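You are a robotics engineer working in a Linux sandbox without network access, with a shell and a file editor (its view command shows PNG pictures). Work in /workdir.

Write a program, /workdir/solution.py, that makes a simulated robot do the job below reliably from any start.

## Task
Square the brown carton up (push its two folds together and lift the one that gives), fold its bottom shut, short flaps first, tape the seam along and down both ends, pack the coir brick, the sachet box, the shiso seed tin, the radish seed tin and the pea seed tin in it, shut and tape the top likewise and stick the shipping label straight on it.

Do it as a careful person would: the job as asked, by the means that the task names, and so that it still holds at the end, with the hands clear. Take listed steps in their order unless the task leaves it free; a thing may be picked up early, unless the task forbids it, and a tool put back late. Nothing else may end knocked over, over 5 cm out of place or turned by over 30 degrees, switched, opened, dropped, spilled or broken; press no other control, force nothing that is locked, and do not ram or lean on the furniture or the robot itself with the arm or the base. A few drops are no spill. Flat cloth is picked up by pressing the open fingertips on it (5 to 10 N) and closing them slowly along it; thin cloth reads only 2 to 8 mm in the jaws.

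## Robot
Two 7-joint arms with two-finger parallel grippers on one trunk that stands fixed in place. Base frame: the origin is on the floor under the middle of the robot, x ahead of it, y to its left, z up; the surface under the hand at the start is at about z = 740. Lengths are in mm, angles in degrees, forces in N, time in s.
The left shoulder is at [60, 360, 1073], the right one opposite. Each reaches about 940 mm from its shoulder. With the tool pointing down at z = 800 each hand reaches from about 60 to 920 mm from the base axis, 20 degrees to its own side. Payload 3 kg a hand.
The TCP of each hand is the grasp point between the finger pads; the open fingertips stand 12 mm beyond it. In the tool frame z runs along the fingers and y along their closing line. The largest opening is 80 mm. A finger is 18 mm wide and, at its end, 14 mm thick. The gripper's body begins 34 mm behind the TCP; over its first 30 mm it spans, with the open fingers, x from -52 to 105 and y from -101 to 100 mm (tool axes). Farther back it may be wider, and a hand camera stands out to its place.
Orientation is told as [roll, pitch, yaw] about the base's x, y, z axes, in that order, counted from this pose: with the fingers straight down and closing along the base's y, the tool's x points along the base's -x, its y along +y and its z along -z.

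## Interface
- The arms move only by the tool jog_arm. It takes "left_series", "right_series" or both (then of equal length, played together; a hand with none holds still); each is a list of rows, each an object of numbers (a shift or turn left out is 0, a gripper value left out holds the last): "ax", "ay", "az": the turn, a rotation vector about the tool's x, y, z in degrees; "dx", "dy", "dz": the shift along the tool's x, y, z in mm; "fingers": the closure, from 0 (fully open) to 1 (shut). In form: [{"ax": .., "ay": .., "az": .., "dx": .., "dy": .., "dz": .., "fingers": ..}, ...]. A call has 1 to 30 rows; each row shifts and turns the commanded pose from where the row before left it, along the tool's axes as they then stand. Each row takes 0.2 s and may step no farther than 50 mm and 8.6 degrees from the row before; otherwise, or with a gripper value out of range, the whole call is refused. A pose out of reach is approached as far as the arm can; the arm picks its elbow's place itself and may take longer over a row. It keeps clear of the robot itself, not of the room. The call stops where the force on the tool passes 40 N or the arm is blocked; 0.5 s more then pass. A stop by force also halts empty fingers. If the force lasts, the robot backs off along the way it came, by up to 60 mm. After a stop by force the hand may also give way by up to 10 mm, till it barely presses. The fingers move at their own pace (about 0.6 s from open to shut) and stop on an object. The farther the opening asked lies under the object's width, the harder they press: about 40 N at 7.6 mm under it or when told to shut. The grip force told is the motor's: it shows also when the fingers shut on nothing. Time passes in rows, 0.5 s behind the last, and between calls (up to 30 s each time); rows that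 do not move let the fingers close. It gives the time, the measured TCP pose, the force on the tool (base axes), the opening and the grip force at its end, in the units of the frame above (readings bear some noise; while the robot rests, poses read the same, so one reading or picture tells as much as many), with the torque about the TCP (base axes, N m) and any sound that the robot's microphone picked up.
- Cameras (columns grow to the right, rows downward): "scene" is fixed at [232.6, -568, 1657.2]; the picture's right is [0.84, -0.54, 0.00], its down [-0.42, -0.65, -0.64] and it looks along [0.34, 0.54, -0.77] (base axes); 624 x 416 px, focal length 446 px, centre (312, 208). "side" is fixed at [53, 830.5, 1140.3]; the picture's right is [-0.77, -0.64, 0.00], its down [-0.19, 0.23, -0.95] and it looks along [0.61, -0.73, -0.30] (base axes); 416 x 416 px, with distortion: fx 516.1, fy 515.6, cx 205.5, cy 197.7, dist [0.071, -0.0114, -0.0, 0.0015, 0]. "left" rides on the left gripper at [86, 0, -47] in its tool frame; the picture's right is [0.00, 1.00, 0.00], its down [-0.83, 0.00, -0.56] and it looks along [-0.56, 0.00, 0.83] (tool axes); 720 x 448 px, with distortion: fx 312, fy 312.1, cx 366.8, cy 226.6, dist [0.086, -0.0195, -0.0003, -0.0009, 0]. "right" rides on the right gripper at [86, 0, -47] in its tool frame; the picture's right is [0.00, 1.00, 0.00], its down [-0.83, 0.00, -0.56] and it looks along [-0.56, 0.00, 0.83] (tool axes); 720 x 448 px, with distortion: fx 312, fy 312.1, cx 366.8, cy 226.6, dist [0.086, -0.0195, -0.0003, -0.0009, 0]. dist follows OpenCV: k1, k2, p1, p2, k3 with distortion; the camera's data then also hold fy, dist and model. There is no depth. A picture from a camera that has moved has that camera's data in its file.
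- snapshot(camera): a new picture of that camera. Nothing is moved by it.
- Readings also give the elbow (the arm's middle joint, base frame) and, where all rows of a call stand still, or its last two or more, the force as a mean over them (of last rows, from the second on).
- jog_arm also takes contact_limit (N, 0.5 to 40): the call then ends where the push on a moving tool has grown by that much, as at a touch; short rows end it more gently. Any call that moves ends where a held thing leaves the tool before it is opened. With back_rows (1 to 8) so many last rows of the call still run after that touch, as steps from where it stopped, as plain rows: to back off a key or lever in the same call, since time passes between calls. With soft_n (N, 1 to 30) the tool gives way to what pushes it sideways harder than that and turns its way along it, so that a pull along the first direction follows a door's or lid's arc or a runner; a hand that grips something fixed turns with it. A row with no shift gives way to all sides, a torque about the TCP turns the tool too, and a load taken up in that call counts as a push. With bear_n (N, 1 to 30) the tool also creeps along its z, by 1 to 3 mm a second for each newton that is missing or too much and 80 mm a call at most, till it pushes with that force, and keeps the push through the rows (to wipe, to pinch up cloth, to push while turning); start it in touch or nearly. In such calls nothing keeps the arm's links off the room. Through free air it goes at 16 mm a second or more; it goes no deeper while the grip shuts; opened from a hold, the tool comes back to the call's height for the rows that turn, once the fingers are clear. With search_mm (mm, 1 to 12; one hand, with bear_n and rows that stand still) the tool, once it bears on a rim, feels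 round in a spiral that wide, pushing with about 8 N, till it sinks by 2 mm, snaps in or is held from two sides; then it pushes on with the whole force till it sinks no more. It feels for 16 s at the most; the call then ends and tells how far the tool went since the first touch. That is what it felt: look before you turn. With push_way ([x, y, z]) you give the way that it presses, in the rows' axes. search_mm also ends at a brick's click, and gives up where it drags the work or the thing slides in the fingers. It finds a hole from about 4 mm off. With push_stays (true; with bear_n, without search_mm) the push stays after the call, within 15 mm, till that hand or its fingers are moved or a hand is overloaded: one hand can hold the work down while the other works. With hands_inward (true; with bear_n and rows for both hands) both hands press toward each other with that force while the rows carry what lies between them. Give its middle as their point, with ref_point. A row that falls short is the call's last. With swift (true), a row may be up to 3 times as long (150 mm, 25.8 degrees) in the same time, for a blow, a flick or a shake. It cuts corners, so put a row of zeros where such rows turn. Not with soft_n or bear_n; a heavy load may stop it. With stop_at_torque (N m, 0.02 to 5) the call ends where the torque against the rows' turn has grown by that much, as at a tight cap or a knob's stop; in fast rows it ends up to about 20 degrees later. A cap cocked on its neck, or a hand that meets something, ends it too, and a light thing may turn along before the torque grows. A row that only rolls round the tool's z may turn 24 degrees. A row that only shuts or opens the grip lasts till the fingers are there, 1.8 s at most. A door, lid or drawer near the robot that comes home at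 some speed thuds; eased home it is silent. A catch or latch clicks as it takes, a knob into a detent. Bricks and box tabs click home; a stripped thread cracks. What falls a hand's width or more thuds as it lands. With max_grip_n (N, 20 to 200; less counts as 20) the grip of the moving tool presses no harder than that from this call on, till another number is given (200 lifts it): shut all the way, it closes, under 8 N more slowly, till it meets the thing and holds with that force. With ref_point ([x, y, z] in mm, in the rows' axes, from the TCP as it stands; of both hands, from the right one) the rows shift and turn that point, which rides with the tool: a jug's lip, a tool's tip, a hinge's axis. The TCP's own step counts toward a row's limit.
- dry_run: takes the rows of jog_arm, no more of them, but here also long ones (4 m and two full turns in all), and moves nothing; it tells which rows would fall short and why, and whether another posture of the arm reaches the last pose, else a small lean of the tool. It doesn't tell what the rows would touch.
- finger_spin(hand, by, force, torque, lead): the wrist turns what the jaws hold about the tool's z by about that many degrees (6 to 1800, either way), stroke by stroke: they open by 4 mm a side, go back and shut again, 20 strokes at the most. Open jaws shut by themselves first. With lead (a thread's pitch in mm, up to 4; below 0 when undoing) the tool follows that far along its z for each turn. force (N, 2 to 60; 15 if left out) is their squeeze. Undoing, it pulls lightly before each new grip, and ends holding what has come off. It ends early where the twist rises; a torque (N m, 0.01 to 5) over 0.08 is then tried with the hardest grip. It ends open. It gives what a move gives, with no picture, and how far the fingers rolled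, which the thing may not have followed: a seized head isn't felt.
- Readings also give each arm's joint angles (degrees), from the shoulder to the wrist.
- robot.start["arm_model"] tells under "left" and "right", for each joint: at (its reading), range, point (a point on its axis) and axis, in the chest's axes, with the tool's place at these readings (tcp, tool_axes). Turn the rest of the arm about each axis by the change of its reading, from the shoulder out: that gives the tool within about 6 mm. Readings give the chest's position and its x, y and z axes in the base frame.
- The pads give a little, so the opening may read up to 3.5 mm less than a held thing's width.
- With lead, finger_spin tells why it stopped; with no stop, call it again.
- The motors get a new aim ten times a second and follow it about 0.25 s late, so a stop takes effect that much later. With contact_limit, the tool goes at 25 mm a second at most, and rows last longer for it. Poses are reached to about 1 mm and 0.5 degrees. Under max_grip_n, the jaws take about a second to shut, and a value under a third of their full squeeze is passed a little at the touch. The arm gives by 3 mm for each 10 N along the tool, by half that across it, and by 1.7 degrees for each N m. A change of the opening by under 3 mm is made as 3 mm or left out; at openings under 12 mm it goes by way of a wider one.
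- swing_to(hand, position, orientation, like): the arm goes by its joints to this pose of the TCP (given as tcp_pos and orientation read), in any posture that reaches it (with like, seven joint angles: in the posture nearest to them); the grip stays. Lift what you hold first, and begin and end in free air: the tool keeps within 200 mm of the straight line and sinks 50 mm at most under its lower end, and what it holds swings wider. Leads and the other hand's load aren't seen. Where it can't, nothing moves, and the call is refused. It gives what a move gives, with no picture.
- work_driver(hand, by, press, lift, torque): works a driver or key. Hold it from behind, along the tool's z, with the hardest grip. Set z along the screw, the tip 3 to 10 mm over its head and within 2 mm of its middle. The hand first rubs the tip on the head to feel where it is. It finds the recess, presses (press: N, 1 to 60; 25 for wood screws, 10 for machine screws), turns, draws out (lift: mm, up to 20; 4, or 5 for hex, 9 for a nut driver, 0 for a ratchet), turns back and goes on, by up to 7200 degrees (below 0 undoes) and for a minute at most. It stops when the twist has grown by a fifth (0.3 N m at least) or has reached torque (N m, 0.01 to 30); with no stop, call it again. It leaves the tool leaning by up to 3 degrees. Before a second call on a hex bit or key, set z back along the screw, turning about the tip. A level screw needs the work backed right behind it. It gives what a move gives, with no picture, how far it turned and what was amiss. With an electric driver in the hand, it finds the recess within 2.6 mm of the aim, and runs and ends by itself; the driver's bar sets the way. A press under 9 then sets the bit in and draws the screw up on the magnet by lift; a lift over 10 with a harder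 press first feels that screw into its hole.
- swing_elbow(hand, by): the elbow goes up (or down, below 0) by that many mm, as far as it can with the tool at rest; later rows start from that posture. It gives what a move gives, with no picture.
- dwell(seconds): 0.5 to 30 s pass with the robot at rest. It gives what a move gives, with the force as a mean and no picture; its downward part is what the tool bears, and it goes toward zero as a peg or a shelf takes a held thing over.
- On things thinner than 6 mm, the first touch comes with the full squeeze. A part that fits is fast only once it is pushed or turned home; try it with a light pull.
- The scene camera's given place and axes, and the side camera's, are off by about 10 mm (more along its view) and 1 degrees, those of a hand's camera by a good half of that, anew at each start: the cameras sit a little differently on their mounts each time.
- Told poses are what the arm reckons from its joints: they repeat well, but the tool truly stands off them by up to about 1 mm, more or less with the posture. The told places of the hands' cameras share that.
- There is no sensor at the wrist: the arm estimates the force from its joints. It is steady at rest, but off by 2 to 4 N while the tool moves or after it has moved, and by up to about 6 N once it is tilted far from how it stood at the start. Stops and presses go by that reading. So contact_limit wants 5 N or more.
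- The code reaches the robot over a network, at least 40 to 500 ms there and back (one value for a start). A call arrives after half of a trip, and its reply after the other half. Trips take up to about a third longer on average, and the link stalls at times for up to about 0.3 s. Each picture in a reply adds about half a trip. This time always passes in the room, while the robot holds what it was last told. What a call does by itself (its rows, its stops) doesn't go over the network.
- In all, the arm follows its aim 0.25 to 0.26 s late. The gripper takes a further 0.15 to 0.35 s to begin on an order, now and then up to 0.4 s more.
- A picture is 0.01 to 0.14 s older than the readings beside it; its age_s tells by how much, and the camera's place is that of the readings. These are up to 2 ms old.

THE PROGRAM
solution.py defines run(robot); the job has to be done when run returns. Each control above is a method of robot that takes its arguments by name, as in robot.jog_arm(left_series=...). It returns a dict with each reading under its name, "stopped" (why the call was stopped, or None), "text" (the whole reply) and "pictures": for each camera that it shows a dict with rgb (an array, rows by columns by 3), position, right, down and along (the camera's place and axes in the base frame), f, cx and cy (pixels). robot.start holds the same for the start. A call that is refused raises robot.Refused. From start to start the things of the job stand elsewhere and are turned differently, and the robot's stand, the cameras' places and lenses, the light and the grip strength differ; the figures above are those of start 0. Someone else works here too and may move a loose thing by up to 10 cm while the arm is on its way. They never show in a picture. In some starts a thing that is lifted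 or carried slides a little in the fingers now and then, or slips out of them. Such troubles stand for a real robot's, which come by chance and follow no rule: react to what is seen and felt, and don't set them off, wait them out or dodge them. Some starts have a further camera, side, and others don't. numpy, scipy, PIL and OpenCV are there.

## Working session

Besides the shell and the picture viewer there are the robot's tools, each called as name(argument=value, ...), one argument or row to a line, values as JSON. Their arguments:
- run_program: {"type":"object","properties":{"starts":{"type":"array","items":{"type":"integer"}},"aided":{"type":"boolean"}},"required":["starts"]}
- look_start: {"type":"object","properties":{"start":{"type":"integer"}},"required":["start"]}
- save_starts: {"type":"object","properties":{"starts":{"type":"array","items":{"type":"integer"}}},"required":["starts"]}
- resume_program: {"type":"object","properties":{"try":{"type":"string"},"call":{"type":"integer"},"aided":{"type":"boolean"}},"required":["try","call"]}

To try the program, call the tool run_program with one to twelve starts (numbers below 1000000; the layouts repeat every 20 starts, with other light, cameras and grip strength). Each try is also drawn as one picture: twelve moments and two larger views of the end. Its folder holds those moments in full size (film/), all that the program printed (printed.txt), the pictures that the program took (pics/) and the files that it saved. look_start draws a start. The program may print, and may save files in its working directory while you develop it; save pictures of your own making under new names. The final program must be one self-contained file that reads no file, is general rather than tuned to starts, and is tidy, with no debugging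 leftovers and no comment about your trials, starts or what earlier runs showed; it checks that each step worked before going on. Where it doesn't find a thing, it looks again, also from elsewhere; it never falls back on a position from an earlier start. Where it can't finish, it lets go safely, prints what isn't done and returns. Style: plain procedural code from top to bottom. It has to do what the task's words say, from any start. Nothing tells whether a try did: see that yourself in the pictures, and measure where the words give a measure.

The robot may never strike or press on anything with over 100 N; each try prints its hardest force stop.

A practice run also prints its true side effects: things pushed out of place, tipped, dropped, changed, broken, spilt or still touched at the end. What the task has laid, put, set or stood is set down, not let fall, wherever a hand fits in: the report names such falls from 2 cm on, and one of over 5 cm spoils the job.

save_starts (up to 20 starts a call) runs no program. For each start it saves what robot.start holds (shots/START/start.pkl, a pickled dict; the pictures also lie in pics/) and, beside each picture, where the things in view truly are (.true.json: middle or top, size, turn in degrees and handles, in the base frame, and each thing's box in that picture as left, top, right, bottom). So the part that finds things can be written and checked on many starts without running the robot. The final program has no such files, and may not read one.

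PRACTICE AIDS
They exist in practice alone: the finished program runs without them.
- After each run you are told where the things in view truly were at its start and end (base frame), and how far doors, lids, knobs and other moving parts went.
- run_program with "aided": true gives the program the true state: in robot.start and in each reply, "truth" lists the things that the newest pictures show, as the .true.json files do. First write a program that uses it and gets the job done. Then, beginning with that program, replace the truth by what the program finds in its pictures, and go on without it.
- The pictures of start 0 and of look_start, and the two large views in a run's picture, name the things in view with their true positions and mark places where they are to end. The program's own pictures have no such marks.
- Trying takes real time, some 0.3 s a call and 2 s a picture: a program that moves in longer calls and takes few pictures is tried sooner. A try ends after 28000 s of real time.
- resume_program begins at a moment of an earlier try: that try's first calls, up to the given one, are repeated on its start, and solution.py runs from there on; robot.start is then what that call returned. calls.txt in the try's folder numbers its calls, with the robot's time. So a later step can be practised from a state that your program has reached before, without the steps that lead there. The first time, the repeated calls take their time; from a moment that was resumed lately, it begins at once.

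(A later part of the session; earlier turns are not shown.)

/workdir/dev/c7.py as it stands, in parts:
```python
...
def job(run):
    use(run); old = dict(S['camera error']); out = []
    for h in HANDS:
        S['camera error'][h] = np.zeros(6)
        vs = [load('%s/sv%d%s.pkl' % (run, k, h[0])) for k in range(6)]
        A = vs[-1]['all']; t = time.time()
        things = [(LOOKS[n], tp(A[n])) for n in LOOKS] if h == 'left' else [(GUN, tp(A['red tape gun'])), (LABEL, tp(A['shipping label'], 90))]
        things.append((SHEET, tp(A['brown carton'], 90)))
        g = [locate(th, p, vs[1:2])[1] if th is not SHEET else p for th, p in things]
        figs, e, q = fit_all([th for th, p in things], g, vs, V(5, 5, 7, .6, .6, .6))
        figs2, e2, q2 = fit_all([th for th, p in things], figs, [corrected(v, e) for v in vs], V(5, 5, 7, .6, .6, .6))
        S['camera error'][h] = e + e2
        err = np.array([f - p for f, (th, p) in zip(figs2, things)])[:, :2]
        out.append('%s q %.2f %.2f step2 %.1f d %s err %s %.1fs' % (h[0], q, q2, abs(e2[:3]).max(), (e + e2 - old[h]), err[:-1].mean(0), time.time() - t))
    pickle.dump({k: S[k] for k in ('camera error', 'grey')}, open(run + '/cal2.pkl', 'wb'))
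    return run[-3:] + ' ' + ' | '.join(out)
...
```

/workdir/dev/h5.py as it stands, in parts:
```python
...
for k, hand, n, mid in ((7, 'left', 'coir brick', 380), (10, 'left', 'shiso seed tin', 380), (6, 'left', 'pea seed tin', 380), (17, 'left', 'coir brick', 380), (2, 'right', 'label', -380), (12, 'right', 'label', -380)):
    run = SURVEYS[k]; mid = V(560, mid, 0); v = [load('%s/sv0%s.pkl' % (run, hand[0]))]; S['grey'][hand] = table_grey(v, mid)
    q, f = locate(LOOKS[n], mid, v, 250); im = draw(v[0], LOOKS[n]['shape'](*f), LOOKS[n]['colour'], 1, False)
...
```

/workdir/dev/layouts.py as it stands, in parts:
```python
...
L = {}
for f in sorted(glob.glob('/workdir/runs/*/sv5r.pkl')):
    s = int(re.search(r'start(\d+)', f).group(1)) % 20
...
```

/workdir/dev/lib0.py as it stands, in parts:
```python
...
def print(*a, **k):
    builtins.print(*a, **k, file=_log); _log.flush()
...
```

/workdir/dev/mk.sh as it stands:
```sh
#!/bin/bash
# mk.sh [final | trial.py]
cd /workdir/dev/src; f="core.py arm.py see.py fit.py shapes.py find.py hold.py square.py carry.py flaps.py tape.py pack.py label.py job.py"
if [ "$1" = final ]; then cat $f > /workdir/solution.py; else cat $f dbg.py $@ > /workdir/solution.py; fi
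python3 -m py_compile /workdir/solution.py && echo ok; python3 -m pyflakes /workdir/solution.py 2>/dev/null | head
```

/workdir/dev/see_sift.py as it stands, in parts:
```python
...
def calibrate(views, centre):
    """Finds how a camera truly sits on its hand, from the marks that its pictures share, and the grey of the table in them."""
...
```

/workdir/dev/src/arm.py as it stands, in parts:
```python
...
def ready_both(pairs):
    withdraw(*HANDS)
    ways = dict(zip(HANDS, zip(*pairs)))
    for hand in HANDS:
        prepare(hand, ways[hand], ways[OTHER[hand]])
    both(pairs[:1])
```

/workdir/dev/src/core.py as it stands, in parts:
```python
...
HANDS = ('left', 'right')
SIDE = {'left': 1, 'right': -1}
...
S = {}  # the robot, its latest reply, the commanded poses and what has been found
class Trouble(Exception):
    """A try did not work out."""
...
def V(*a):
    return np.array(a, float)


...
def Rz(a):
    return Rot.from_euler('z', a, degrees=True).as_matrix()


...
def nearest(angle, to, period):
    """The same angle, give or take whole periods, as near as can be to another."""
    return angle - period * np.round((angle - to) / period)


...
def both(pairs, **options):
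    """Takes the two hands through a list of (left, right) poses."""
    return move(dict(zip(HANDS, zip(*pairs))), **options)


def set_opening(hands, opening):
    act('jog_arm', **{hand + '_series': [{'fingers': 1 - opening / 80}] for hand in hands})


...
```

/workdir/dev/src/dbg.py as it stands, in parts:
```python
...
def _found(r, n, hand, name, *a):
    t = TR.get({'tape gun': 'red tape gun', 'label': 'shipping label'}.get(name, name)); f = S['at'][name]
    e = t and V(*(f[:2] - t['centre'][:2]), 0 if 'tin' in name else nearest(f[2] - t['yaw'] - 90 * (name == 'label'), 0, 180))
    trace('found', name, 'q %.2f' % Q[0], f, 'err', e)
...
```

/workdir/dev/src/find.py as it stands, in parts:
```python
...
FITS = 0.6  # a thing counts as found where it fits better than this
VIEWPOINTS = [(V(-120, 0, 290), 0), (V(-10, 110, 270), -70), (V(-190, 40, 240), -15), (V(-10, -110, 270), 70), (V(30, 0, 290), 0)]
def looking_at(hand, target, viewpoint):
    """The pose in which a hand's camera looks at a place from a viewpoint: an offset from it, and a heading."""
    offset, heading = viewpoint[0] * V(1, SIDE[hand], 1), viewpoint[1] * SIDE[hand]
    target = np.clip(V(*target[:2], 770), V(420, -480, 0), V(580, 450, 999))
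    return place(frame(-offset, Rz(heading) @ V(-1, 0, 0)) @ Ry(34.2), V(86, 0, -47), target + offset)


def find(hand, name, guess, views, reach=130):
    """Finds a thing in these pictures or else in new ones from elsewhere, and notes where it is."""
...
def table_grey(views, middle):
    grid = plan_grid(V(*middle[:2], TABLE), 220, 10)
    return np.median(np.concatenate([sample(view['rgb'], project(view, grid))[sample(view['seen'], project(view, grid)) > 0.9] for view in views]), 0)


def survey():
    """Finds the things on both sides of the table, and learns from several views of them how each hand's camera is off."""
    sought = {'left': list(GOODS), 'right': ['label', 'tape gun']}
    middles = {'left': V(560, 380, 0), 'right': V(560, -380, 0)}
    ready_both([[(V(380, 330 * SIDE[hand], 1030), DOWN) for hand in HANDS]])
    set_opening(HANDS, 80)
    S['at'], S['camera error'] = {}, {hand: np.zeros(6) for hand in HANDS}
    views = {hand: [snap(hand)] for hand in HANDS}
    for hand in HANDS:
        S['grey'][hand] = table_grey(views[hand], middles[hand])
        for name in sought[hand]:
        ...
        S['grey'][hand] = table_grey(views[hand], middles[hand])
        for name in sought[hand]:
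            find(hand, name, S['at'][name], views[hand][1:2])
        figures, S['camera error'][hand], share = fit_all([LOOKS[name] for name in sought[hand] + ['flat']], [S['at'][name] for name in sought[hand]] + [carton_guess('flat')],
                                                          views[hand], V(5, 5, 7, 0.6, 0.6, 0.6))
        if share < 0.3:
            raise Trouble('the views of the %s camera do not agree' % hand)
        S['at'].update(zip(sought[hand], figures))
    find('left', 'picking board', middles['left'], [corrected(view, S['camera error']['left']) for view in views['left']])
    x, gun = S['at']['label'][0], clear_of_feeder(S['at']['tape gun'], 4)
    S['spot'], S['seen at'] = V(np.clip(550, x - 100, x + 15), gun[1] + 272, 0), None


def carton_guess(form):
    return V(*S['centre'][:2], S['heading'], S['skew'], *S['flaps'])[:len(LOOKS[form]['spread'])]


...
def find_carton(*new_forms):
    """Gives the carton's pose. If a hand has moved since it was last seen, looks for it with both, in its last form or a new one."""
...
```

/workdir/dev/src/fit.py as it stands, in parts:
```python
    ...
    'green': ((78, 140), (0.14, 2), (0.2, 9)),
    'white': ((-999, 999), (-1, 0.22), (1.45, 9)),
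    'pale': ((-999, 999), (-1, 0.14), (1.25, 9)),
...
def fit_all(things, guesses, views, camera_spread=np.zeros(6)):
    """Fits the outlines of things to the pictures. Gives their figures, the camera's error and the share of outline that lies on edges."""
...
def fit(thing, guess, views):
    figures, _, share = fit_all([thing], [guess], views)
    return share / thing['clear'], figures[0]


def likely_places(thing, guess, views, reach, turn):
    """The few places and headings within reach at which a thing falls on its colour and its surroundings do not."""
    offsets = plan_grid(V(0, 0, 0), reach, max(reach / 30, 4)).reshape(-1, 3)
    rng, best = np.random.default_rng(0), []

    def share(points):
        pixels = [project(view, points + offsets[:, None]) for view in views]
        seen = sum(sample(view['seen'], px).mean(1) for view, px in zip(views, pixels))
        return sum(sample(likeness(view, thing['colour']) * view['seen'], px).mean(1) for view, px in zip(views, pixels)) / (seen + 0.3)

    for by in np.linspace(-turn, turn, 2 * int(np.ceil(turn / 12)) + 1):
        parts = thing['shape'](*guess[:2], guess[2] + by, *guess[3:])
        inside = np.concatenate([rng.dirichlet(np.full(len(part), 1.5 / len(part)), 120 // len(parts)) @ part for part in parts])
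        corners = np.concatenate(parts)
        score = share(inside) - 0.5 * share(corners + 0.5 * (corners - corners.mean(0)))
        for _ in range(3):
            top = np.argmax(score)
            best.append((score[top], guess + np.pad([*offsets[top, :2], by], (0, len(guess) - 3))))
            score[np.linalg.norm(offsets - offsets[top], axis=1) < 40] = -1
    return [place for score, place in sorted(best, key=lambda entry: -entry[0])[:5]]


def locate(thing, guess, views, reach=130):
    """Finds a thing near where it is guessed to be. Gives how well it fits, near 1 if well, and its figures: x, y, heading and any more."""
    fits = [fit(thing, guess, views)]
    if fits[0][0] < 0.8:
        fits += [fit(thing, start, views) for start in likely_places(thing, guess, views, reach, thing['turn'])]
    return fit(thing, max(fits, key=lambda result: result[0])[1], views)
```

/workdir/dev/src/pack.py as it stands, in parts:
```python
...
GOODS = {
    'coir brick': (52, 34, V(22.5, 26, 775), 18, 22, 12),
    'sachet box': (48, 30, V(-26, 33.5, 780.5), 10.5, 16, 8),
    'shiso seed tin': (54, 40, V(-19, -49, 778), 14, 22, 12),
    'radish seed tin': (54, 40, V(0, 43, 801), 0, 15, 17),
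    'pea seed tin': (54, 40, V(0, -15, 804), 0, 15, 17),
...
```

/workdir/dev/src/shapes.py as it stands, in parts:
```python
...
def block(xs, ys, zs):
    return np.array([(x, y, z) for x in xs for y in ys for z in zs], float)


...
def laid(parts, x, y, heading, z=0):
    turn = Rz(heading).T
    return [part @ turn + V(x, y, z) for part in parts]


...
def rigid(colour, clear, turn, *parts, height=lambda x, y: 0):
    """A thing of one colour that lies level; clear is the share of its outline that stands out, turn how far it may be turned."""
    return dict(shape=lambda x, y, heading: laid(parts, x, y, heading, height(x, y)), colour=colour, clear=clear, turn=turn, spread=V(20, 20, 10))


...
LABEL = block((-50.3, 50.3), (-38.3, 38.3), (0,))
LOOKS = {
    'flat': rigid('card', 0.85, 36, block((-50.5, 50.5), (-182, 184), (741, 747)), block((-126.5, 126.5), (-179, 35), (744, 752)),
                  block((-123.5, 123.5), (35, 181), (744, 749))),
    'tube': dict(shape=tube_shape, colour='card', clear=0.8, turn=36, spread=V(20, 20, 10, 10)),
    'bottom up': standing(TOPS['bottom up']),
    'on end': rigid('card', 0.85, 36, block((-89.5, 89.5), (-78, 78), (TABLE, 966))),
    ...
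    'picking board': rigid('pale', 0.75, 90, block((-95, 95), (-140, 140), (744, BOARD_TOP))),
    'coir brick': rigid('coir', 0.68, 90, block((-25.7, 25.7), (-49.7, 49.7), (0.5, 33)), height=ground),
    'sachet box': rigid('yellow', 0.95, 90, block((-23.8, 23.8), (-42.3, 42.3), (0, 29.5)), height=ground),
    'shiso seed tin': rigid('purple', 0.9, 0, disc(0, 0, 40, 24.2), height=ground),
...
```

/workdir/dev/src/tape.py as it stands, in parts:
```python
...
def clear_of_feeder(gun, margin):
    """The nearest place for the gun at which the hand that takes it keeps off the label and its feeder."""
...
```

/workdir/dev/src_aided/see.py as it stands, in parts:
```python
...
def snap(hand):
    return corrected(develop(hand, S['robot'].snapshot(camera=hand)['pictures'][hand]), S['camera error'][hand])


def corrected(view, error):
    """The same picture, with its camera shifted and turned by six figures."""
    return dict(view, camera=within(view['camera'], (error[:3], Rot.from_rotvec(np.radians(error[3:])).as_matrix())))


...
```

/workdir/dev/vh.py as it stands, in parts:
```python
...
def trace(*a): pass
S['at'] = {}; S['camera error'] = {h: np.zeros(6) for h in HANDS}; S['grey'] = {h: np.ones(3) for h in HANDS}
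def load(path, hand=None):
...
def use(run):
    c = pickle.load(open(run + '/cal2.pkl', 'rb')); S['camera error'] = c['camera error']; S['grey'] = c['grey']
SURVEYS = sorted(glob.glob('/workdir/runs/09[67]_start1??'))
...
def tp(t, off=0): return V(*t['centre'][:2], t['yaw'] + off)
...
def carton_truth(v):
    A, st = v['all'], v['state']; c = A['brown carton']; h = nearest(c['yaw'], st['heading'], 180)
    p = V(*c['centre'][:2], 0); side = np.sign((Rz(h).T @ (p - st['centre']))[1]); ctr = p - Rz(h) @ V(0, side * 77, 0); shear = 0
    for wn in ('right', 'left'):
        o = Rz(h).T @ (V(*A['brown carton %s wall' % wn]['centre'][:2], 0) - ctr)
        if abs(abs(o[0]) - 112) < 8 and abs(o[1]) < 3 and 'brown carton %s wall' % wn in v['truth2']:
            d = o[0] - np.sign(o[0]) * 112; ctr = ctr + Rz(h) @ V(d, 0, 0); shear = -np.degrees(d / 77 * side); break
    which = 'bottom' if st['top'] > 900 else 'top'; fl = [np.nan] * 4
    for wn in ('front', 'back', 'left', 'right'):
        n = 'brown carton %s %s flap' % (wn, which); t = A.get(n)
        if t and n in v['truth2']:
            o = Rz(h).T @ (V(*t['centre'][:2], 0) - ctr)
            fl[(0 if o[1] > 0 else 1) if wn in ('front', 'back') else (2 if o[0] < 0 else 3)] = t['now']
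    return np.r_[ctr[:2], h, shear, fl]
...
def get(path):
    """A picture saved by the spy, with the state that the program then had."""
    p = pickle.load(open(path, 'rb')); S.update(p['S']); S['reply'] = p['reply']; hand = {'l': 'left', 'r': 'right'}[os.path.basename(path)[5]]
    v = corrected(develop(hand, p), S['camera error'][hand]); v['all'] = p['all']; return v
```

View /tmp/m.png

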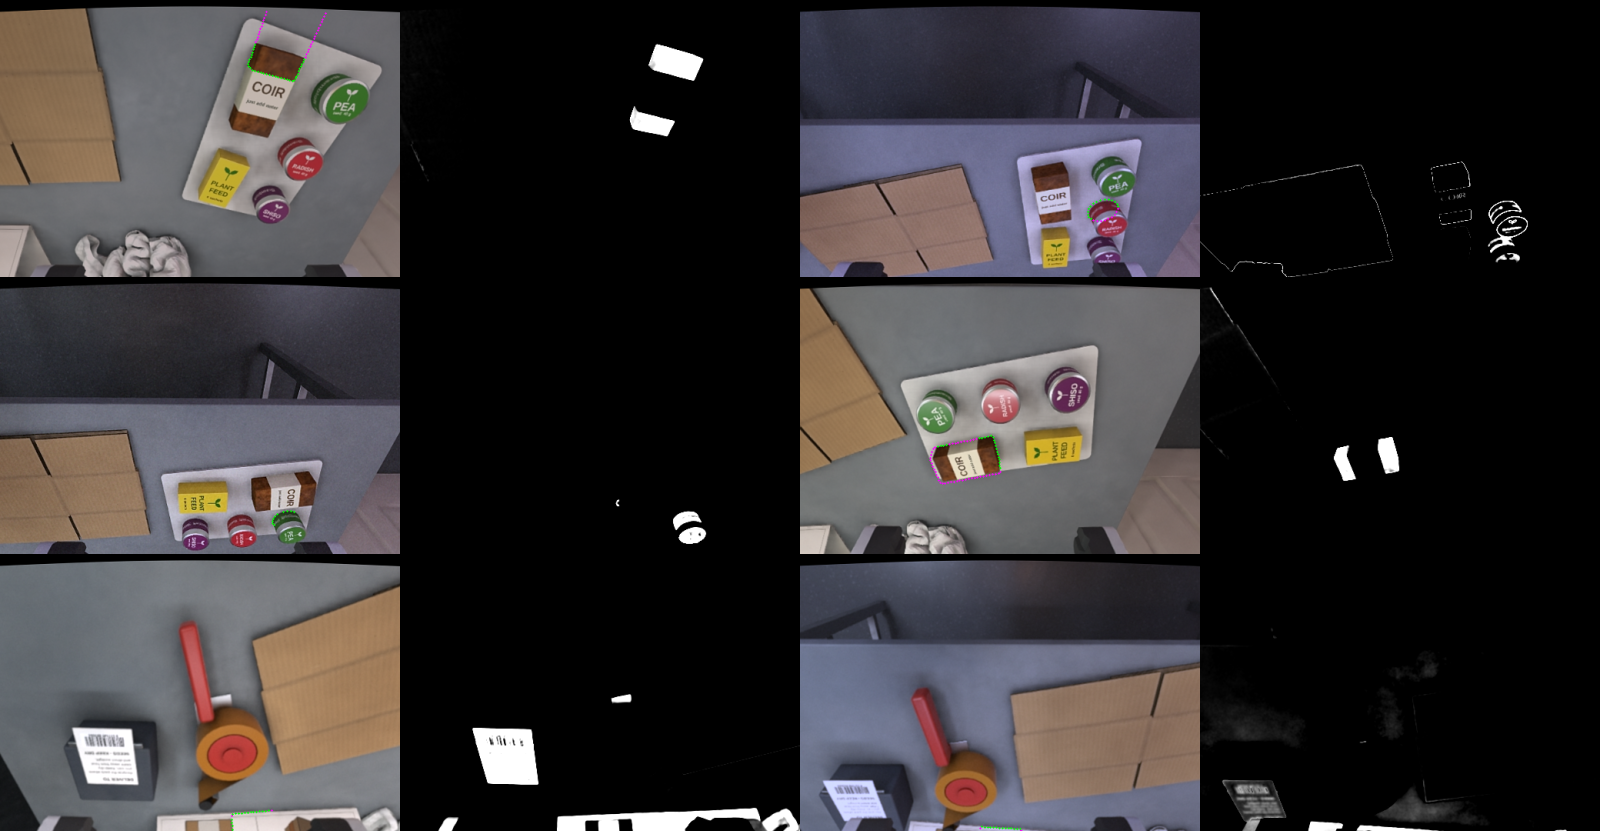

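```bash
cd /workdir/dev/src; python3 - <<'E'
s = open('fit.py').read()
old = s[s.index("    for by in np.linspace(-turn"):s.index("def locate(")]
s = s.replace(old, '''    for by in np.linspace(-turn, turn, 2 * int(np.ceil(turn / 12)) + 1):
        parts = thing['shape'](*guess[:2], guess[2] + by, *guess[3:])
        inside = np.concatenate([rng.dirichlet(np.full(len(part), 1.5 / len(part)), 120 // len(parts)) @ part for part in parts])
        rim = np.concatenate([(part + np.roll(part, k, 0)) / 2 for part in parts for k in (0, 2)])
        scores.append(share(inside) - 0.8 * share(rim + 0.5 * (rim - rim.mean(0))))
        moves.append(offsets + V(0, 0, by))
    scores, moves, best = np.concatenate(scores), np.concatenate(moves), []
    for _ in range(6):
        best.append(moves[np.argmax(scores)])
        scores[np.linalg.norm(moves - best[-1], axis=1) < 27] = -1
    return [guess + np.pad(by, (0, len(guess) - 3)) for by in best]


''')
s = s.replace("rng, best = np.random.default_rng(0), []", "rng, scores, moves = np.random.default_rng(0), [], []")
s = s.replace("'white': ((-999, 999), (-1, 0.22), (1.45, 9))", "'white': ((-999, 999), (-1, 0.24), (1.28, 9))")
open('fit.py', 'w').write(s)
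E
cd ..; cat > h6.py <<'E'
exec(open('/workdir/dev/vh.py').read())
th = dict(colour='coir', clear=1, turn=0, spread=V(20, 20, 10, 5, 5), shape=lambda x, y, h, a, b: laid([block((-25.7, 25.7), ys, (0.5, 33)) for ys in ((-49.7, -a), (b, 49.7))], x, y, h, 746))
for run in SURVEYS[::3]:
    use(run); vs = [load('%s/sv%dl.pkl' % (run, k)) for k in range(6)]; g = tp(vs[-1]['all']['coir brick'])
    q, f = fit(th, V(*g, 25, 25), vs); print(round(q, 2), f[:3] - g, f[3:])
E
python3 h6.py
```

```text
0.8 [-0.   0.6  0.6] [25.  24.1]
0.84 [-0.9  0.6  0.1] [23.9 35.5]
0.79 [-0.7  1.2 -0.2] [23.8 23.8]
0.81 [ 1.5 -0.4  0.2] [24.5 24.2]
0.81 [ 0.8 -0.4  0.3] [24.4 36.2]
0.8 [ 0.1 -0.5  0.1] [24.  35.4]
0.84 [1.1 0.1 0.3] [23.8 24. ]
```

```bash
cd /workdir/dev/src; python3 - <<'E'
s = open('shapes.py').read()
s = s.replace("""rigid('coir', 0.68, 90, block((-25.7, 25.7), (-49.7, 49.7), (0.5, 33)), height=ground)""", """rigid('coir', 0.8, 90, COIR_END, COIR_END * V(1, -1, 1), height=ground)""")
s = s.replace("LOOKS = {", "COIR_END = np.vstack([block((-25.7, 25.7), (24, 49.7), (33,)), block((-25.7, 25.7), (49.7,), (0.5,))])  # what shows beside the paper band\nLOOKS = {")
open('shapes.py', 'w').write(s)
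s = open('find.py').read()
old = s[s.index("def survey():"):s.index("def carton_guess")]
s = s.replace(old, '''def calibrate(hand, names, guess, views):
    """Learns how a hand's camera is off, from the things that show clearly in its views. Gives the views corrected."""
    S['grey'][hand] = table_grey(views, guess)
    found = [(LOOKS[name], *locate(LOOKS[name], S['at'].get(name, guess), views[:1], 160)) for name in names]
    things, guesses = zip((LOOKS['flat'], carton_guess('flat')), *[(thing, figures) for thing, quality, figures in found if quality > FITS])
    _, S['camera error'][hand], share = fit_all(things, guesses, views, V(5, 5, 7, 0.6, 0.6, 0.6))
    if share < 0.3 or len(things) < 2:
        raise Trouble('the views of the %s camera do not agree' % hand)
    return [corrected(view, S['camera error'][hand]) for view in views]


def survey():
    """Looks at both sides of the table from all round, calibrates the hands' cameras and finds the things."""
    middles = {hand: V(540, 370 * SIDE[hand], 0) for hand in HANDS}
    S['at'], S['camera error'] = {}, {hand: np.zeros(6) for hand in HANDS}
    ready_both([[looking_at(hand, middles[hand], (V(-150, 0, 310), 0)) for hand in HANDS]])
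    set_opening(HANDS, 80)
    first = {hand: [snap(hand)] for hand in HANDS}
    S['grey'] = {hand: table_grey(first[hand], middles[hand]) for hand in HANDS}
    middles['left'] = np.median([locate(LOOKS[name], middles['left'], first['left'], 250)[1] for name in GOODS], 0) * V(1, 1, 0)
    find('right', 'tape gun', middles['right'], first['right'], 250)
    find('right', 'label', S['at']['tape gun'] * V(1, 1, 0) + V(35, -170, 0), first['right'])
    middles['right'], S['shelf'] = (S['at']['tape gun'] + S['at']['label']) / 2, S['at']['label'][0] + 45
    rounds = [[looking_at(hand, middles[hand], viewpoint) for hand in HANDS] for viewpoint in VIEWPOINTS]
    views = {hand: [] for hand in HANDS}
    ready_both(rounds)
    for pair in rounds:
        both([pair])
        for hand in HANDS:
            views[hand].append(snap(hand))
    find_carton()
    for hand, names in ('left', list(GOODS)), ('right', ['tape gun', 'label']):
        views[hand] = calibrate(hand, names, middles[hand], views[hand])
        for name in names:
            find(hand, name, S['at'].get(name, middles[hand]), views[hand], 160)
    find('left', 'picking board', np.mean([S['at'][name] for name in GOODS], 0) * V(1, 1, 0) + V(0, 0, S['at']['sachet box'][2]), views['left'], 60)
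    x, gun = S['at']['label'][0], clear_of_feeder(S['at']['tape gun'], 3)
    S['spot'], S['seen at'] = V(np.clip(550, x - 100, x + 15), gun[1] + 272, 0), None


''')
open('find.py', 'w').write(s)
E
cd ..; ./mk.sh; cat > h4.py <<'E'
exec(open('/workdir/dev/vh.py').read())
from multiprocessing import Pool
def job(run):
    S['at'] = {}; S['camera error'] = {h: np.zeros(6) for h in HANDS}; out = []; t = time.time()
    A = pickle.load(open(run + '/sv5r.pkl', 'rb'))['all']; tr = lambda n: A[{'tape gun': 'red tape gun', 'label': 'shipping label'}.get(n, n)]
    def rep(n, q, f, tol):
        e = np.linalg.norm(f[:2] - tr(n)['centre'][:2])
        if q < .75 or e > tol: out.append('%s %.2f/%.1f' % (n[:3], q, e) + ('!' if q < .6 or e > tol else ''))
    mids = {h: V(540, 370 * SIDE[h], 0) for h in HANDS}
    first = {h: [load('%s/sv0%s.pkl' % (run, h[0]))] for h in HANDS}; S['grey'] = {h: table_grey(first[h], mids[h]) for h in HANDS}
    mids['left'] = np.median([locate(LOOKS[name], mids['left'], first['left'], 250)[1] for name in GOODS], 0) * V(1, 1, 0)
    q, g = locate(LOOKS['tape gun'], mids['right'], first['right'], 250); rep('tape gun', q, g, 20)
    q, l = locate(LOOKS['label'], g * V(1, 1, 0) + V(35, -170, 0), first['right']); rep('label', q, l, 20); S['at'] = {'tape gun': g, 'label': l}; mids['right'] = (g + l) / 2
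    c = A['brown carton']; h = nearest(c['yaw'] + 90, 0, 180); S.update(centre=V(*c['centre'][:2], 0) + Rz(h) @ V(5, -70, 0), heading=h + 1, skew=0, flaps=np.zeros(4))
    for hand, names in ('left', list(GOODS)), ('right', ['tape gun', 'label']):
        vs = calibrate(hand, names, mids[hand], [load('%s/sv%d%s.pkl' % (run, k, hand[0])) for k in range(1, 6)]); out.append('|')
        for n in names:
            q, f = locate(LOOKS[n], S['at'].get(n, mids[hand]), vs, 160); S['at'][n] = f; rep(n, q, f, 2.5)
        if hand == 'left':
            q, f = locate(LOOKS['picking board'], np.mean([S['at'][name] for name in GOODS], 0) * V(1, 1, 0) + V(0, 0, S['at']['sachet box'][2]), vs, 60); rep('picking board', q, f, 3)
    return run[-3:] + ' ' + ' '.join(out) + ' %.0fs' % (time.time() - t)
with Pool(2) as p: print('\n'.join(p.map(job, SURVEYS)))
E
python3 h4.py
```

```text
ok
100 | | 8s
101 lab 0.56/12.1! | | 9s
102 lab 0.62/3.5 | | 8s
103 lab 0.33/138.5! | | 9s
104 | | 8s
105 | | 8s
106 | | 9s
107 | | 8s
108 | | 8s
109 | shi 0.94/3.1! rad 1.05/3.0! pea 1.07/3.1! | 8s
110 | | 8s
111 lab 0.54/7.1! | | 8s
112 lab 0.67/125.0! | | 9s
113 | | 8s
114 | | 8s
115 | | 7s
116 | | 8s
117 lab 0.67/6.6 | | 8s
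118 | | 9s
119 | coi 1.15/2.5! | 9s
```

```bash
cd /workdir/dev; sed -i "s/V(35, -170, 0), first\['right'\])/V(25, -175, 0), first['right'], 75)/" src/find.py; ./mk.sh
```

```text
ok
```

run_program(
  starts=[22,33],
  aided=true,
)

```text
start 22: the program ran to its end; ended at 1933 s after 1055 calls; force stops 0; side effects: none; picture: runs/101_start22/film.png
truly, at the start (base frame, mm): brown carton middle [405.0, 29.0, 742.0], turned -69.0 degrees; coir brick middle [598.0, 317.0, 763.0], turned -153.0 degrees; brown carton inside top [363.0, 13.0, 818.0], turned -69.0 degrees; sachet box middle [541.0, 445.0, 761.0], turned -160.0 degrees; shiso seed tin middle [446.0, 427.0, 766.0], turned -164.0 degrees; radish seed tin middle [484.0, 343.0, 766.0], turned -154.0 degrees; pea seed tin middle [521.0, 259.0, 766.0], turned -144.0 degrees; shipping label middle [523.0, -452.0, 815.0], turned -92.0 degrees; picking board middle [528.0, 362.0, 743.0], turned -156.0 degrees; carton leaflet middle [828.0, -190.0, 873.0], turned -86.0 degrees; brown carton left top flap middle [472.0, 92.0, 748.0], turned to 0.0 degrees (shut 90.0, open 0.0); brown carton back top flap middle [541.0, -80.0, 751.0], turned to 0.0 degrees (shut 90.0, open 0.0); brown carton left wall middle [393.0, 62.0, 748.0], turned to 2.0 degrees (shut 90.0, open 0.0); red tape gun middle [500.0, -290.0, 769.0], turned 13.0 degrees; brown carton front top flap middle [488.0, 60.0, 742.0], turned to 0.0 degrees (shut 90.0, open 0.0); brown carton right wall middle [471.0, -144.0, 744.0], turned to 2.0 degrees (shut 90.0, open 0.0)
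truly, at the end (base frame, mm): brown carton middle [504.0, 66.0, 792.0], turned 30.0 degrees; coir brick middle [554.0, 33.0, 763.0], turned -148.0 degrees; brown carton inside top [543.0, -1.0, 748.0], turned 30.0 degrees; sachet box middle [499.0, 11.0, 762.0], turned 31.0 degrees; shiso seed tin middle [547.0, -53.0, 766.0], turned 34.0 degrees; radish seed tin middle [523.0, 34.0, 798.0], turned 106.0 degrees; pea seed tin middle [552.0, -12.0, 803.0], turned 114.0 degrees; shipping label middle [564.0, -28.0, 845.0], turned -59.0 degrees; brown carton front top flap middle [523.0, 33.0, 843.0], turned to 90.2 degrees (shut 90.0, open 0.0); brown carton back top flap middle [565.0, -32.0, 843.0], turned to 90.1 degrees (shut 90.0, open 0.0); brown carton left top flap middle [480.0, -36.0, 839.0], turned to 89.9 degrees (shut 90.0, open 0.0); red tape gun middle [486.0, -278.0, 769.0], turned 5.0 degrees; brown carton right top flap middle [608.0, 37.0, 839.0], turned to 89.9 degrees (shut 90.0, open 0.0); brown carton back wall middle [584.0, -65.0, 792.0], turned to 91.4 degrees (shut 90.0, open 0.0); brown carton left wall middle [447.0, -56.0, 792.0], turned to 88.6 degrees (shut 90.0, open 0.0); brown carton right wall middle [641.0, 56.0, 792.0], turned to 88.6 degrees (shut 90.0, open 0.0)
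truly, parts that move: brown carton left top flap turns from 90 (shut) to 0 (open) degrees: 0 at the start, -125.7 to 150.2 on the way, 89.9 at the end; brown carton back top flap turns from 90 (shut) to 0 (open) degrees: 0 at the start, -116.4 to 90.3 on the way, 90.1 at the end; brown carton left wall turns from 90 (shut) to 0 (open) degrees: 2 at the start, 2 to 135 on the way, 88.6 at the end; brown carton front top flap turns from 90 (shut) to 0 (open) degrees: 0 at the start, -118.7 to 90.3 on the way, 90.2 at the end; brown carton right wall turns from 90 (shut) to 0 (open) degrees: 2 at the start, 2 to 135 on the way, 88.6 at the end; brown carton back wall turns from 90 (shut) to 0 (open) degrees: 178 at the start, 45 to 178 on the way, 91.4 at the end; brown carton right bottom flap turns from 90 (shut) to 0 (open) degrees: -0 at the start, -0 to 150.7 on the way, 89.7 at the end; brown carton back bottom flap turns from 90 (shut) to 0 (open) degrees: 0 at the start, -88.9 to 90.3 on the way, 90 at the end
The carton is packed, taped and labelled.

start 33: the program ran to its end; ended at 570 s after 345 calls; force stops 0; side effects: none; picture: runs/101_start33/film.png
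truly, at the start (base frame, mm): brown carton middle [401.0, 47.0, 742.0], turned -98.0 degrees; coir brick middle [395.0, 397.0, 763.0], turned 34.0 degrees; brown carton inside top [357.0, 53.0, 818.0], turned -98.0 degrees; sachet box middle [468.0, 277.0, 761.0], turned 27.0 degrees; shiso seed tin middle [560.0, 307.0, 766.0], turned 23.0 degrees; radish seed tin middle [512.0, 385.0, 766.0], turned 33.0 degrees; pea seed tin middle [464.0, 464.0, 766.0], turned 43.0 degrees; shipping label middle [487.0, -461.0, 815.0], turned -95.0 degrees; picking board middle [471.0, 361.0, 743.0], turned 31.0 degrees; brown carton left top flap middle [491.0, 70.0, 748.0], turned to 0.0 degrees (shut 90.0, open 0.0); brown carton front top flap middle [489.0, 34.0, 742.0], turned to 0.0 degrees (shut 90.0, open 0.0); white t-shirt middle [776.0, 180.0, 782.0], its own corners (two of the hem, then the upper outer ends) [[653.0, 178.0, 744.0], [791.0, 200.0, 741.0], [684.0, 54.0, 742.0], [703.0, 242.0, 741.0]], the middle of its top edge [905.0, 150.0, 744.0], 13% lying open; carton leaflet middle [783.0, -227.0, 873.0], turned -96.0 degrees; brown carton back top flap middle [468.0, -114.0, 751.0], turned to 0.0 degrees (shut 90.0, open 0.0); brown carton left wall middle [407.0, 82.0, 748.0], turned to 2.0 degrees (shut 90.0, open 0.0); brown carton back wall middle [380.0, -101.0, 751.0], turned to 178.0 degrees (shut 90.0, open 0.0)
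truly, at the end (base frame, mm): brown carton middle [535.0, 61.0, 866.0], turned 130.0 degrees; coir brick middle [395.0, 397.0, 763.0], turned 34.0 degrees; brown carton inside top [476.0, 12.0, 911.0], turned 130.0 degrees; sachet box middle [468.0, 277.0, 761.0], turned 27.0 degrees; shiso seed tin middle [560.0, 307.0, 766.0], turned 23.0 degrees; radish seed tin middle [512.0, 385.0, 766.0], turned 33.0 degrees; pea seed tin middle [464.0, 464.0, 766.0], turned 43.0 degrees; shipping label middle [487.0, -461.0, 815.0], turned -95.0 degrees; brown carton front bottom flap middle [512.0, 42.0, 940.0], turned to 52.6 degrees (shut 90.0, open 0.0); brown carton right bottom flap middle [428.0, 69.0, 915.0], turned to 87.6 degrees (shut 90.0, open 0.0); brown carton right wall middle [404.0, 98.0, 866.0], turned to 89.4 degrees (shut 90.0, open 0.0); brown carton left bottom flap middle [523.0, -44.0, 915.0], turned to 87.6 degrees (shut 90.0, open 0.0); brown carton back bottom flap middle [439.0, -17.0, 940.0], turned to 52.7 degrees (shut 90.0, open 0.0); brown carton left wall middle [547.0, -74.0, 866.0], turned to 89.4 degrees (shut 90.0, open 0.0); brown carton back wall middle [416.0, -36.0, 866.0], turned to 90.6 degrees (shut 90.0, open 0.0); red tape gun middle [450.0, -293.0, 769.0], turned 6.0 degrees
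truly, parts that move: brown carton left top flap turns from 90 (shut) to 0 (open) degrees: 0 at the start, 0 to 0 on the way, 0 at the end; brown carton front top flap turns from 90 (shut) to 0 (open) degrees: 0 at the start, 0 to 1.1 on the way, 0.7 at the end; brown carton back top flap turns from 90 (shut) to 0 (open) degrees: 0 at the start, -0.2 to 1.5 on the way, 0.4 at the end; brown carton left wall turns from 90 (shut) to 0 (open) degrees: 2 at the start, 2 to 135 on the way, 89.4 at the end; brown carton back wall turns from 90 (shut) to 0 (open) degrees: 178 at the start, 45 to 178 on the way, 90.6 at the end; brown carton right top flap turns from 90 (shut) to 0 (open) degrees: -0 at the start, -0 to 0.3 on the way, 0.3 at the end; brown carton right wall turns from 90 (shut) to 0 (open) degrees: 2 at the start, 2 to 135 on the way, 89.4 at the end; brown carton back bottom flap turns from 90 (shut) to 0 (open) degrees: 0 at the start, -88.3 to 90.3 on the way, 52.7 at the end
Stopped, because it did not work out in four tries. Not done: taping its bottom, turning it over, packing the goods, folding its top, taping its top, sticking the label on, putting the gun back.
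```

```bash
cd /workdir; cut -c1-170 runs/101_start22/log.txt | grep -v "carton bottom up\|carton upright" | head -120; echo; tail -32 runs/101_start33/log.txt | cut -c1-200
```

```text
#0 survey t=0
 #7 found tape gun q 0.97 [ 498.6 -294.8   12.4] err [-1.4 -4.8 -0.6]
 #7 found label q 1.04 [ 522.9 -454.5   -1.5] err [-0.1 -2.5  0.5]
 #40 low flat 0.62
 #40 carton flat [438.5 -46.3  21.5] true [405.0, 29.0, 742.0] -69.0/0 
 #40 calibrated [-2.4 -5.7 -2.2  0.4  0.3 -0.5] 0.52
 #40 found coir brick q 1.12 [598.2 316.5  27.3] err [ 0.2 -0.5  0.3]
 #40 found sachet box q 1.05 [540.2 444.4  20.3] err [-0.8 -0.6  0.3]
 #40 found shiso seed tin q 0.86 [445.6 425.6   1. ] err [-0.4 -1.4  0. ]
 #40 found radish seed tin q 1.06 [483.6 341.7   1.5] err [-0.4 -1.3  0. ]
 #40 found pea seed tin q 1.07 [521.8 257.7  -1.3] err [ 0.8 -1.3  0. ]
 #40 calibrated [ 2.8  1.  -3.3 -0.1  0.2 -0. ] 0.58
 #40 found tape gun q 0.98 [ 500.  -290.    12.7] err [ 0.   0.  -0.3]
 #40 found label q 1.02 [ 524.2 -451.8   -1.4] err [1.2 0.2 0.6]
 #40 found picking board q 1.11 [527.2 361.5  24.4] err [-0.8 -0.5  0.4]
#47 low tube 0.25
#47 carton flat [431.6 -41.3  21.1] true [405.0, 29.0, 742.0] -69.0/0 
#47 square_up t=66
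 #47 lay_sheet_straight t=66
 #66 carton flat [437.8  -2.8   0.5] true [438.0, 72.0, 742.0] -90.0/0 
#91 low flat 0.13
#91 carton tube [438.4  59.    0.8  16. ] true [438.0, 121.0, 848.0] -89.0/73 
#91 stand_bottom_up t=149
#126 low tube 0.33
#126 swivel -50 t=210
#148 splay_flaps slice(0, 2, None) -90 t=248
#168 fold_short_flaps t=288
#185 raise_flaps slice(0, 2, None) 90 t=320
#204 tape_half t=362
 #204 drag_gun t=362
  #209 found tape gun q 1.02 [ 500.4 -289.4   12.7] err [ 0.4  0.6 -0.3]
  #216 found tape gun q 1.02 [ 488.  -274.3    4.9] err [ 1.   0.7 -0.1]
 #223 swivel -50 t=389
 #256 found tape gun q 1.02 [ 488.3 -275.1    4.9] err [ 1.3 -0.1 -0.1]
 #274 felt -3.0 [ 2.5 -8.1 -5.8] FL [-1.8  1.9 17. ]
 #286 felt -3.0 [ 0.3 -4.3  1.5] FL [-1.   0.9 16.5]
#304 swivel 40 t=546
#325 swivel -50 t=585
#345 swivel -50 t=622
#367 taped share 0.23
#367 tape_half t=658
 #380 found tape gun q 1.01 [ 487.8 -275.9    5.2] err [0.8 0.1 0.2]
 #398 felt -3.0 [ 2.4 -7.2 -5.3] FL [-1.1  0.6 16.2]
 #410 felt -3.0 [-0.4 -3.3  5.2] FL [-0.1  0.  15.5]
#428 stand_on_end t=785
 #428 swivel 0 t=785
#470 low bottom up 0.45
#470 carton on end [490.   18.1   0.9] true [528.0, -59.0, 853.0] 90.0/89 baB=90 frB=90 leB=90
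#470 stand_upright t=861
#497 low on end 0.40
#497 swivel -50 t=913
#517 splay_flaps slice(0, 2, None) -120 t=948
#537 splay_flaps slice(2, 4, None) -127.5 t=989
#556 pack coir brick t=1026
 #562 found coir brick q 1.25 [597.8 316.3  27.4] err [-0.2 -0.7  0.4]
 #579 in carton True [('coir', [25.0, 26.0, 763.0], 5)]
#579 pack sachet box t=1066
 #595 found sachet box q 1.05 [540.  444.5  20.4] err [-1.  -0.5  0.4]
 #612 in carton True [('coir', [29.0, 24.0, 763.0], 6), ('sach', [-28.0, 33.0, 762.0], 8)]
#612 pack shiso seed tin t=1123
 #625 found shiso seed tin q 1.11 [445.8 425.8   2.5] err [-0.2 -1.2  0. ]
 #642 in carton True [('coir', [24.0, 22.0, 763.0], 6), ('sach', [-33.0, 29.0, 762.0], 8), ('shis', [-23.0, -50.0, 766.0], 6)]
#642 pack radish seed tin t=1173
 #654 found radish seed tin q 1.11 [483.5 341.8   2.6] err [-0.5 -1.2  0. ]
 #671 in carton True [('coir', [25.0, 24.0, 763.0], 5), ('sach', [-32.0, 33.0, 762.0], 8), ('shis', [-24.0, -46.0, 766.0], 6), ('radi', [-1.0, 40.0, 798.0], 5)]
#671 pack pea seed tin t=1221
 #683 found pea seed tin q 1.08 [520.9 258.2  -2.2] err [-0.1 -0.8  0. ]
 #694 ["stopped in row 13 (left hand): the force on the tool changed by as much as was asked; the commanded pose now lies on the row's line, as far along as the tool go"]
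 #700 in carton True [('coir', [25.0, 24.0, 763.0], 5), ('sach', [-32.0, 33.0, 762.0], 8), ('shis', [-24.0, -46.0, 766.0], 6), ('radi', [-1.0, 40.0, 798.0], 5), ('pea ', 
#707 raise_flaps slice(2, 4, None) 8 t=1282
#725 fold_short_flaps t=1315
#742 raise_flaps slice(0, 2, None) 95 t=1351
#761 tape_half t=1392
 #775 found tape gun q 1.01 [ 488.3 -277.9    5.3] err [0.3 0.1 0.3]
 #793 felt -3.0 [ 3.4 -8.2 -5.5] FL [-1.5  1.5 19.6]
 #806 felt -4.5 [ 1.8 -2.5  4.6] FL [-0.7  0.9 19.1]
#824 swivel 40 t=1520
 #838 MOVED sachet box [565.0, -31.0, 762.0] 176.0 -> [582.0, -8.0, 762.0] -139.0 8
#847 swivel -50 t=1560
 #857 MOVED coir brick [532.0, -37.0, 763.0] 40.0 -> [590.0, -33.0, 763.0] 85.0 6
 #857 MOVED shiso seed tin [524.0, 48.0, 766.0] -136.0 -> [524.0, 23.0, 766.0] -92.0 6
 #857 MOVED pea seed tin [525.0, 9.0, 803.0] -55.0 -> [553.0, -5.0, 803.0] -11.0 8
#867 swivel -50 t=1599
#889 taped share 0.23
#889 tape_half t=1634
 #902 found tape gun q 1.01 [ 487.7 -279.4    5.4] err [0.7 0.6 0.4]
 #922 felt -6.0 [ 4.1 -8.1 -5.6] FL [-1.   2.8 15.9]
 #935 felt -4.5 [ 0.6 -3.3  3.3] FL [ 0.   2.  15.3]
#953 labelled False q 0.00 {'centre': [523.0, -452.0, 815.0], 'yaw': -92.0, 'tilt': 0}
#953 stick_label t=1759
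 #953 swivel 30 t=1759
 #983 found label q 1.03 [ 524.1 -452.2   -1.3] err [ 1.1 -0.2  0.7]
 #1002 slide [-2.2  0.1  0.4] q 0.71
#1055 labelled True q 1.05 {'centre': [564.0, -28.0, 845.0], 'yaw': -59.0, 'tilt': 0}
#1055 END t=1932 cpu 77

#124 swivel -50 t=209
#144 carton bottom up [502.1 -20.7 -51.4  12.5   2.3   1.   -1.8  -0.4] true [571.0, 13.0, 866.0] 130.0/90 
#144 splay_flaps slice(0, 2, None) -90 t=242
#164 carton bottom up [501.4 -21.5 -59.6   0.9 -49.8 -49.3  -2.7  -2.1] true [569.0, 16.0, 866.0] 121.0/90 baB=-50 frB=-50
#164 fold_short_flaps t=282
#181 carton bottom up [502.  -22.6 -59.6   0.9 -49.9 -49.4  88.   88. ] true [569.0, 15.0, 866.0] 121.0/90 baB=-50 frB=-50 leB=85 riB=87
#181 raise_flaps slice(0, 2, None) 90 t=314
#200 carton bottom up [501.4 -23.7 -60.1   0.3  43.5  46.1  87.9  88. ] true [568.0, 14.0, 866.0] 120.0/90 baB=46 frB=43 leB=87 riB=87
#200 tape_half t=353
 #200 drag_gun t=353
  #208 found tape gun q 1.02 [ 454.6 -300.2   10. ] err [-0.4 -0.2 -0. ]
  #215 found tape gun q 1.01 [ 449.6 -293.2    5.9] err [-0.4 -0.2 -0.1]
 #224 carton bottom up [501.3 -23.5 -60.    0.4  43.6  46.1  87.9  88. ] true [568.0, 14.0, 866.0] 120.0/90 baB=46 frB=43 leB=87 riB=87
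 #224 swivel -50 t=386
 #245 carton bottom up [502.6 -20.9 -50.4   0.4  43.5  45.7  87.9  88.3] true [562.0, 28.0, 866.0] 130.0/90 baB=45 frB=43 leB=87 riB=87
 #251 tight right 2/3
 #257 ["right hand out of reach, approached as far as the arm can: row 1 (row 1: the arm would meet the robot's body; short by 9.0 mm and 0.0 degrees)"]
 #257 TROUBLE a hand fell short of its aim [('tape_half', 1196), ('approach', 644), ('go', 179), ('move', 172)] L [475.1  12.4 924.6] [-0.2 -1.8 17.1] R [ 407.2 -315.6  996.2] [-1.9  0.4 -0.5]
#258 let_go t=440
 #259 ["right hand out of reach, approached as far as the arm can: row 1 (row 1: the arm would meet the robot's body; short by 9.0 mm and 0.0 degrees)"]
 #259 TROUBLE a hand fell short of its aim [('let_go', 798), ('move', 172)] L [473.5  13.1 938.3] [ 0.1 -3.1  3.6] R [ 405.9 -315.8  998.3] [-1.3  0.  -0.9]
#269 carton bottom up [500.   47.7 -54.5   0.6  52.6  53.7  87.9  88.3] true [564.0, 92.0, 866.0] 126.0/90 baB=53 frB=53 leB=88 riB=88
#269 tape_half t=453
 #269 swivel -50 t=453
 #289 carton bottom up [466.7  21.8 -50.4   0.7  52.4  52.8  88.1  88.3] true [527.0, 70.0, 866.0] 130.0/90 baB=53 frB=53 leB=88 riB=88
 #289 swivel -50 t=483
 #309 carton bottom up [468.   20.7 -50.3   0.7  52.5  53.   88.1  88.3] true [528.0, 69.0, 866.0] 130.0/90 baB=53 frB=53 leB=88 riB=88
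 #309 swivel -50 t=513
 #327 carton bottom up [468.4  20.1 -50.4   0.6  52.5  52.9  88.1  88.3] true [528.0, 69.0, 866.0] 130.0/90 baB=53 frB=53 leB=88 riB=88
 #327 swivel -50 t=541
 #345 carton bottom up [475.1  12.3 -50.3   0.2  52.5  52.8  88.3  88.3] true [535.0, 61.0, 866.0] 130.0/90 baB=53 frB=53 leB=88 riB=88
#345 END t=569 cpu 38
```

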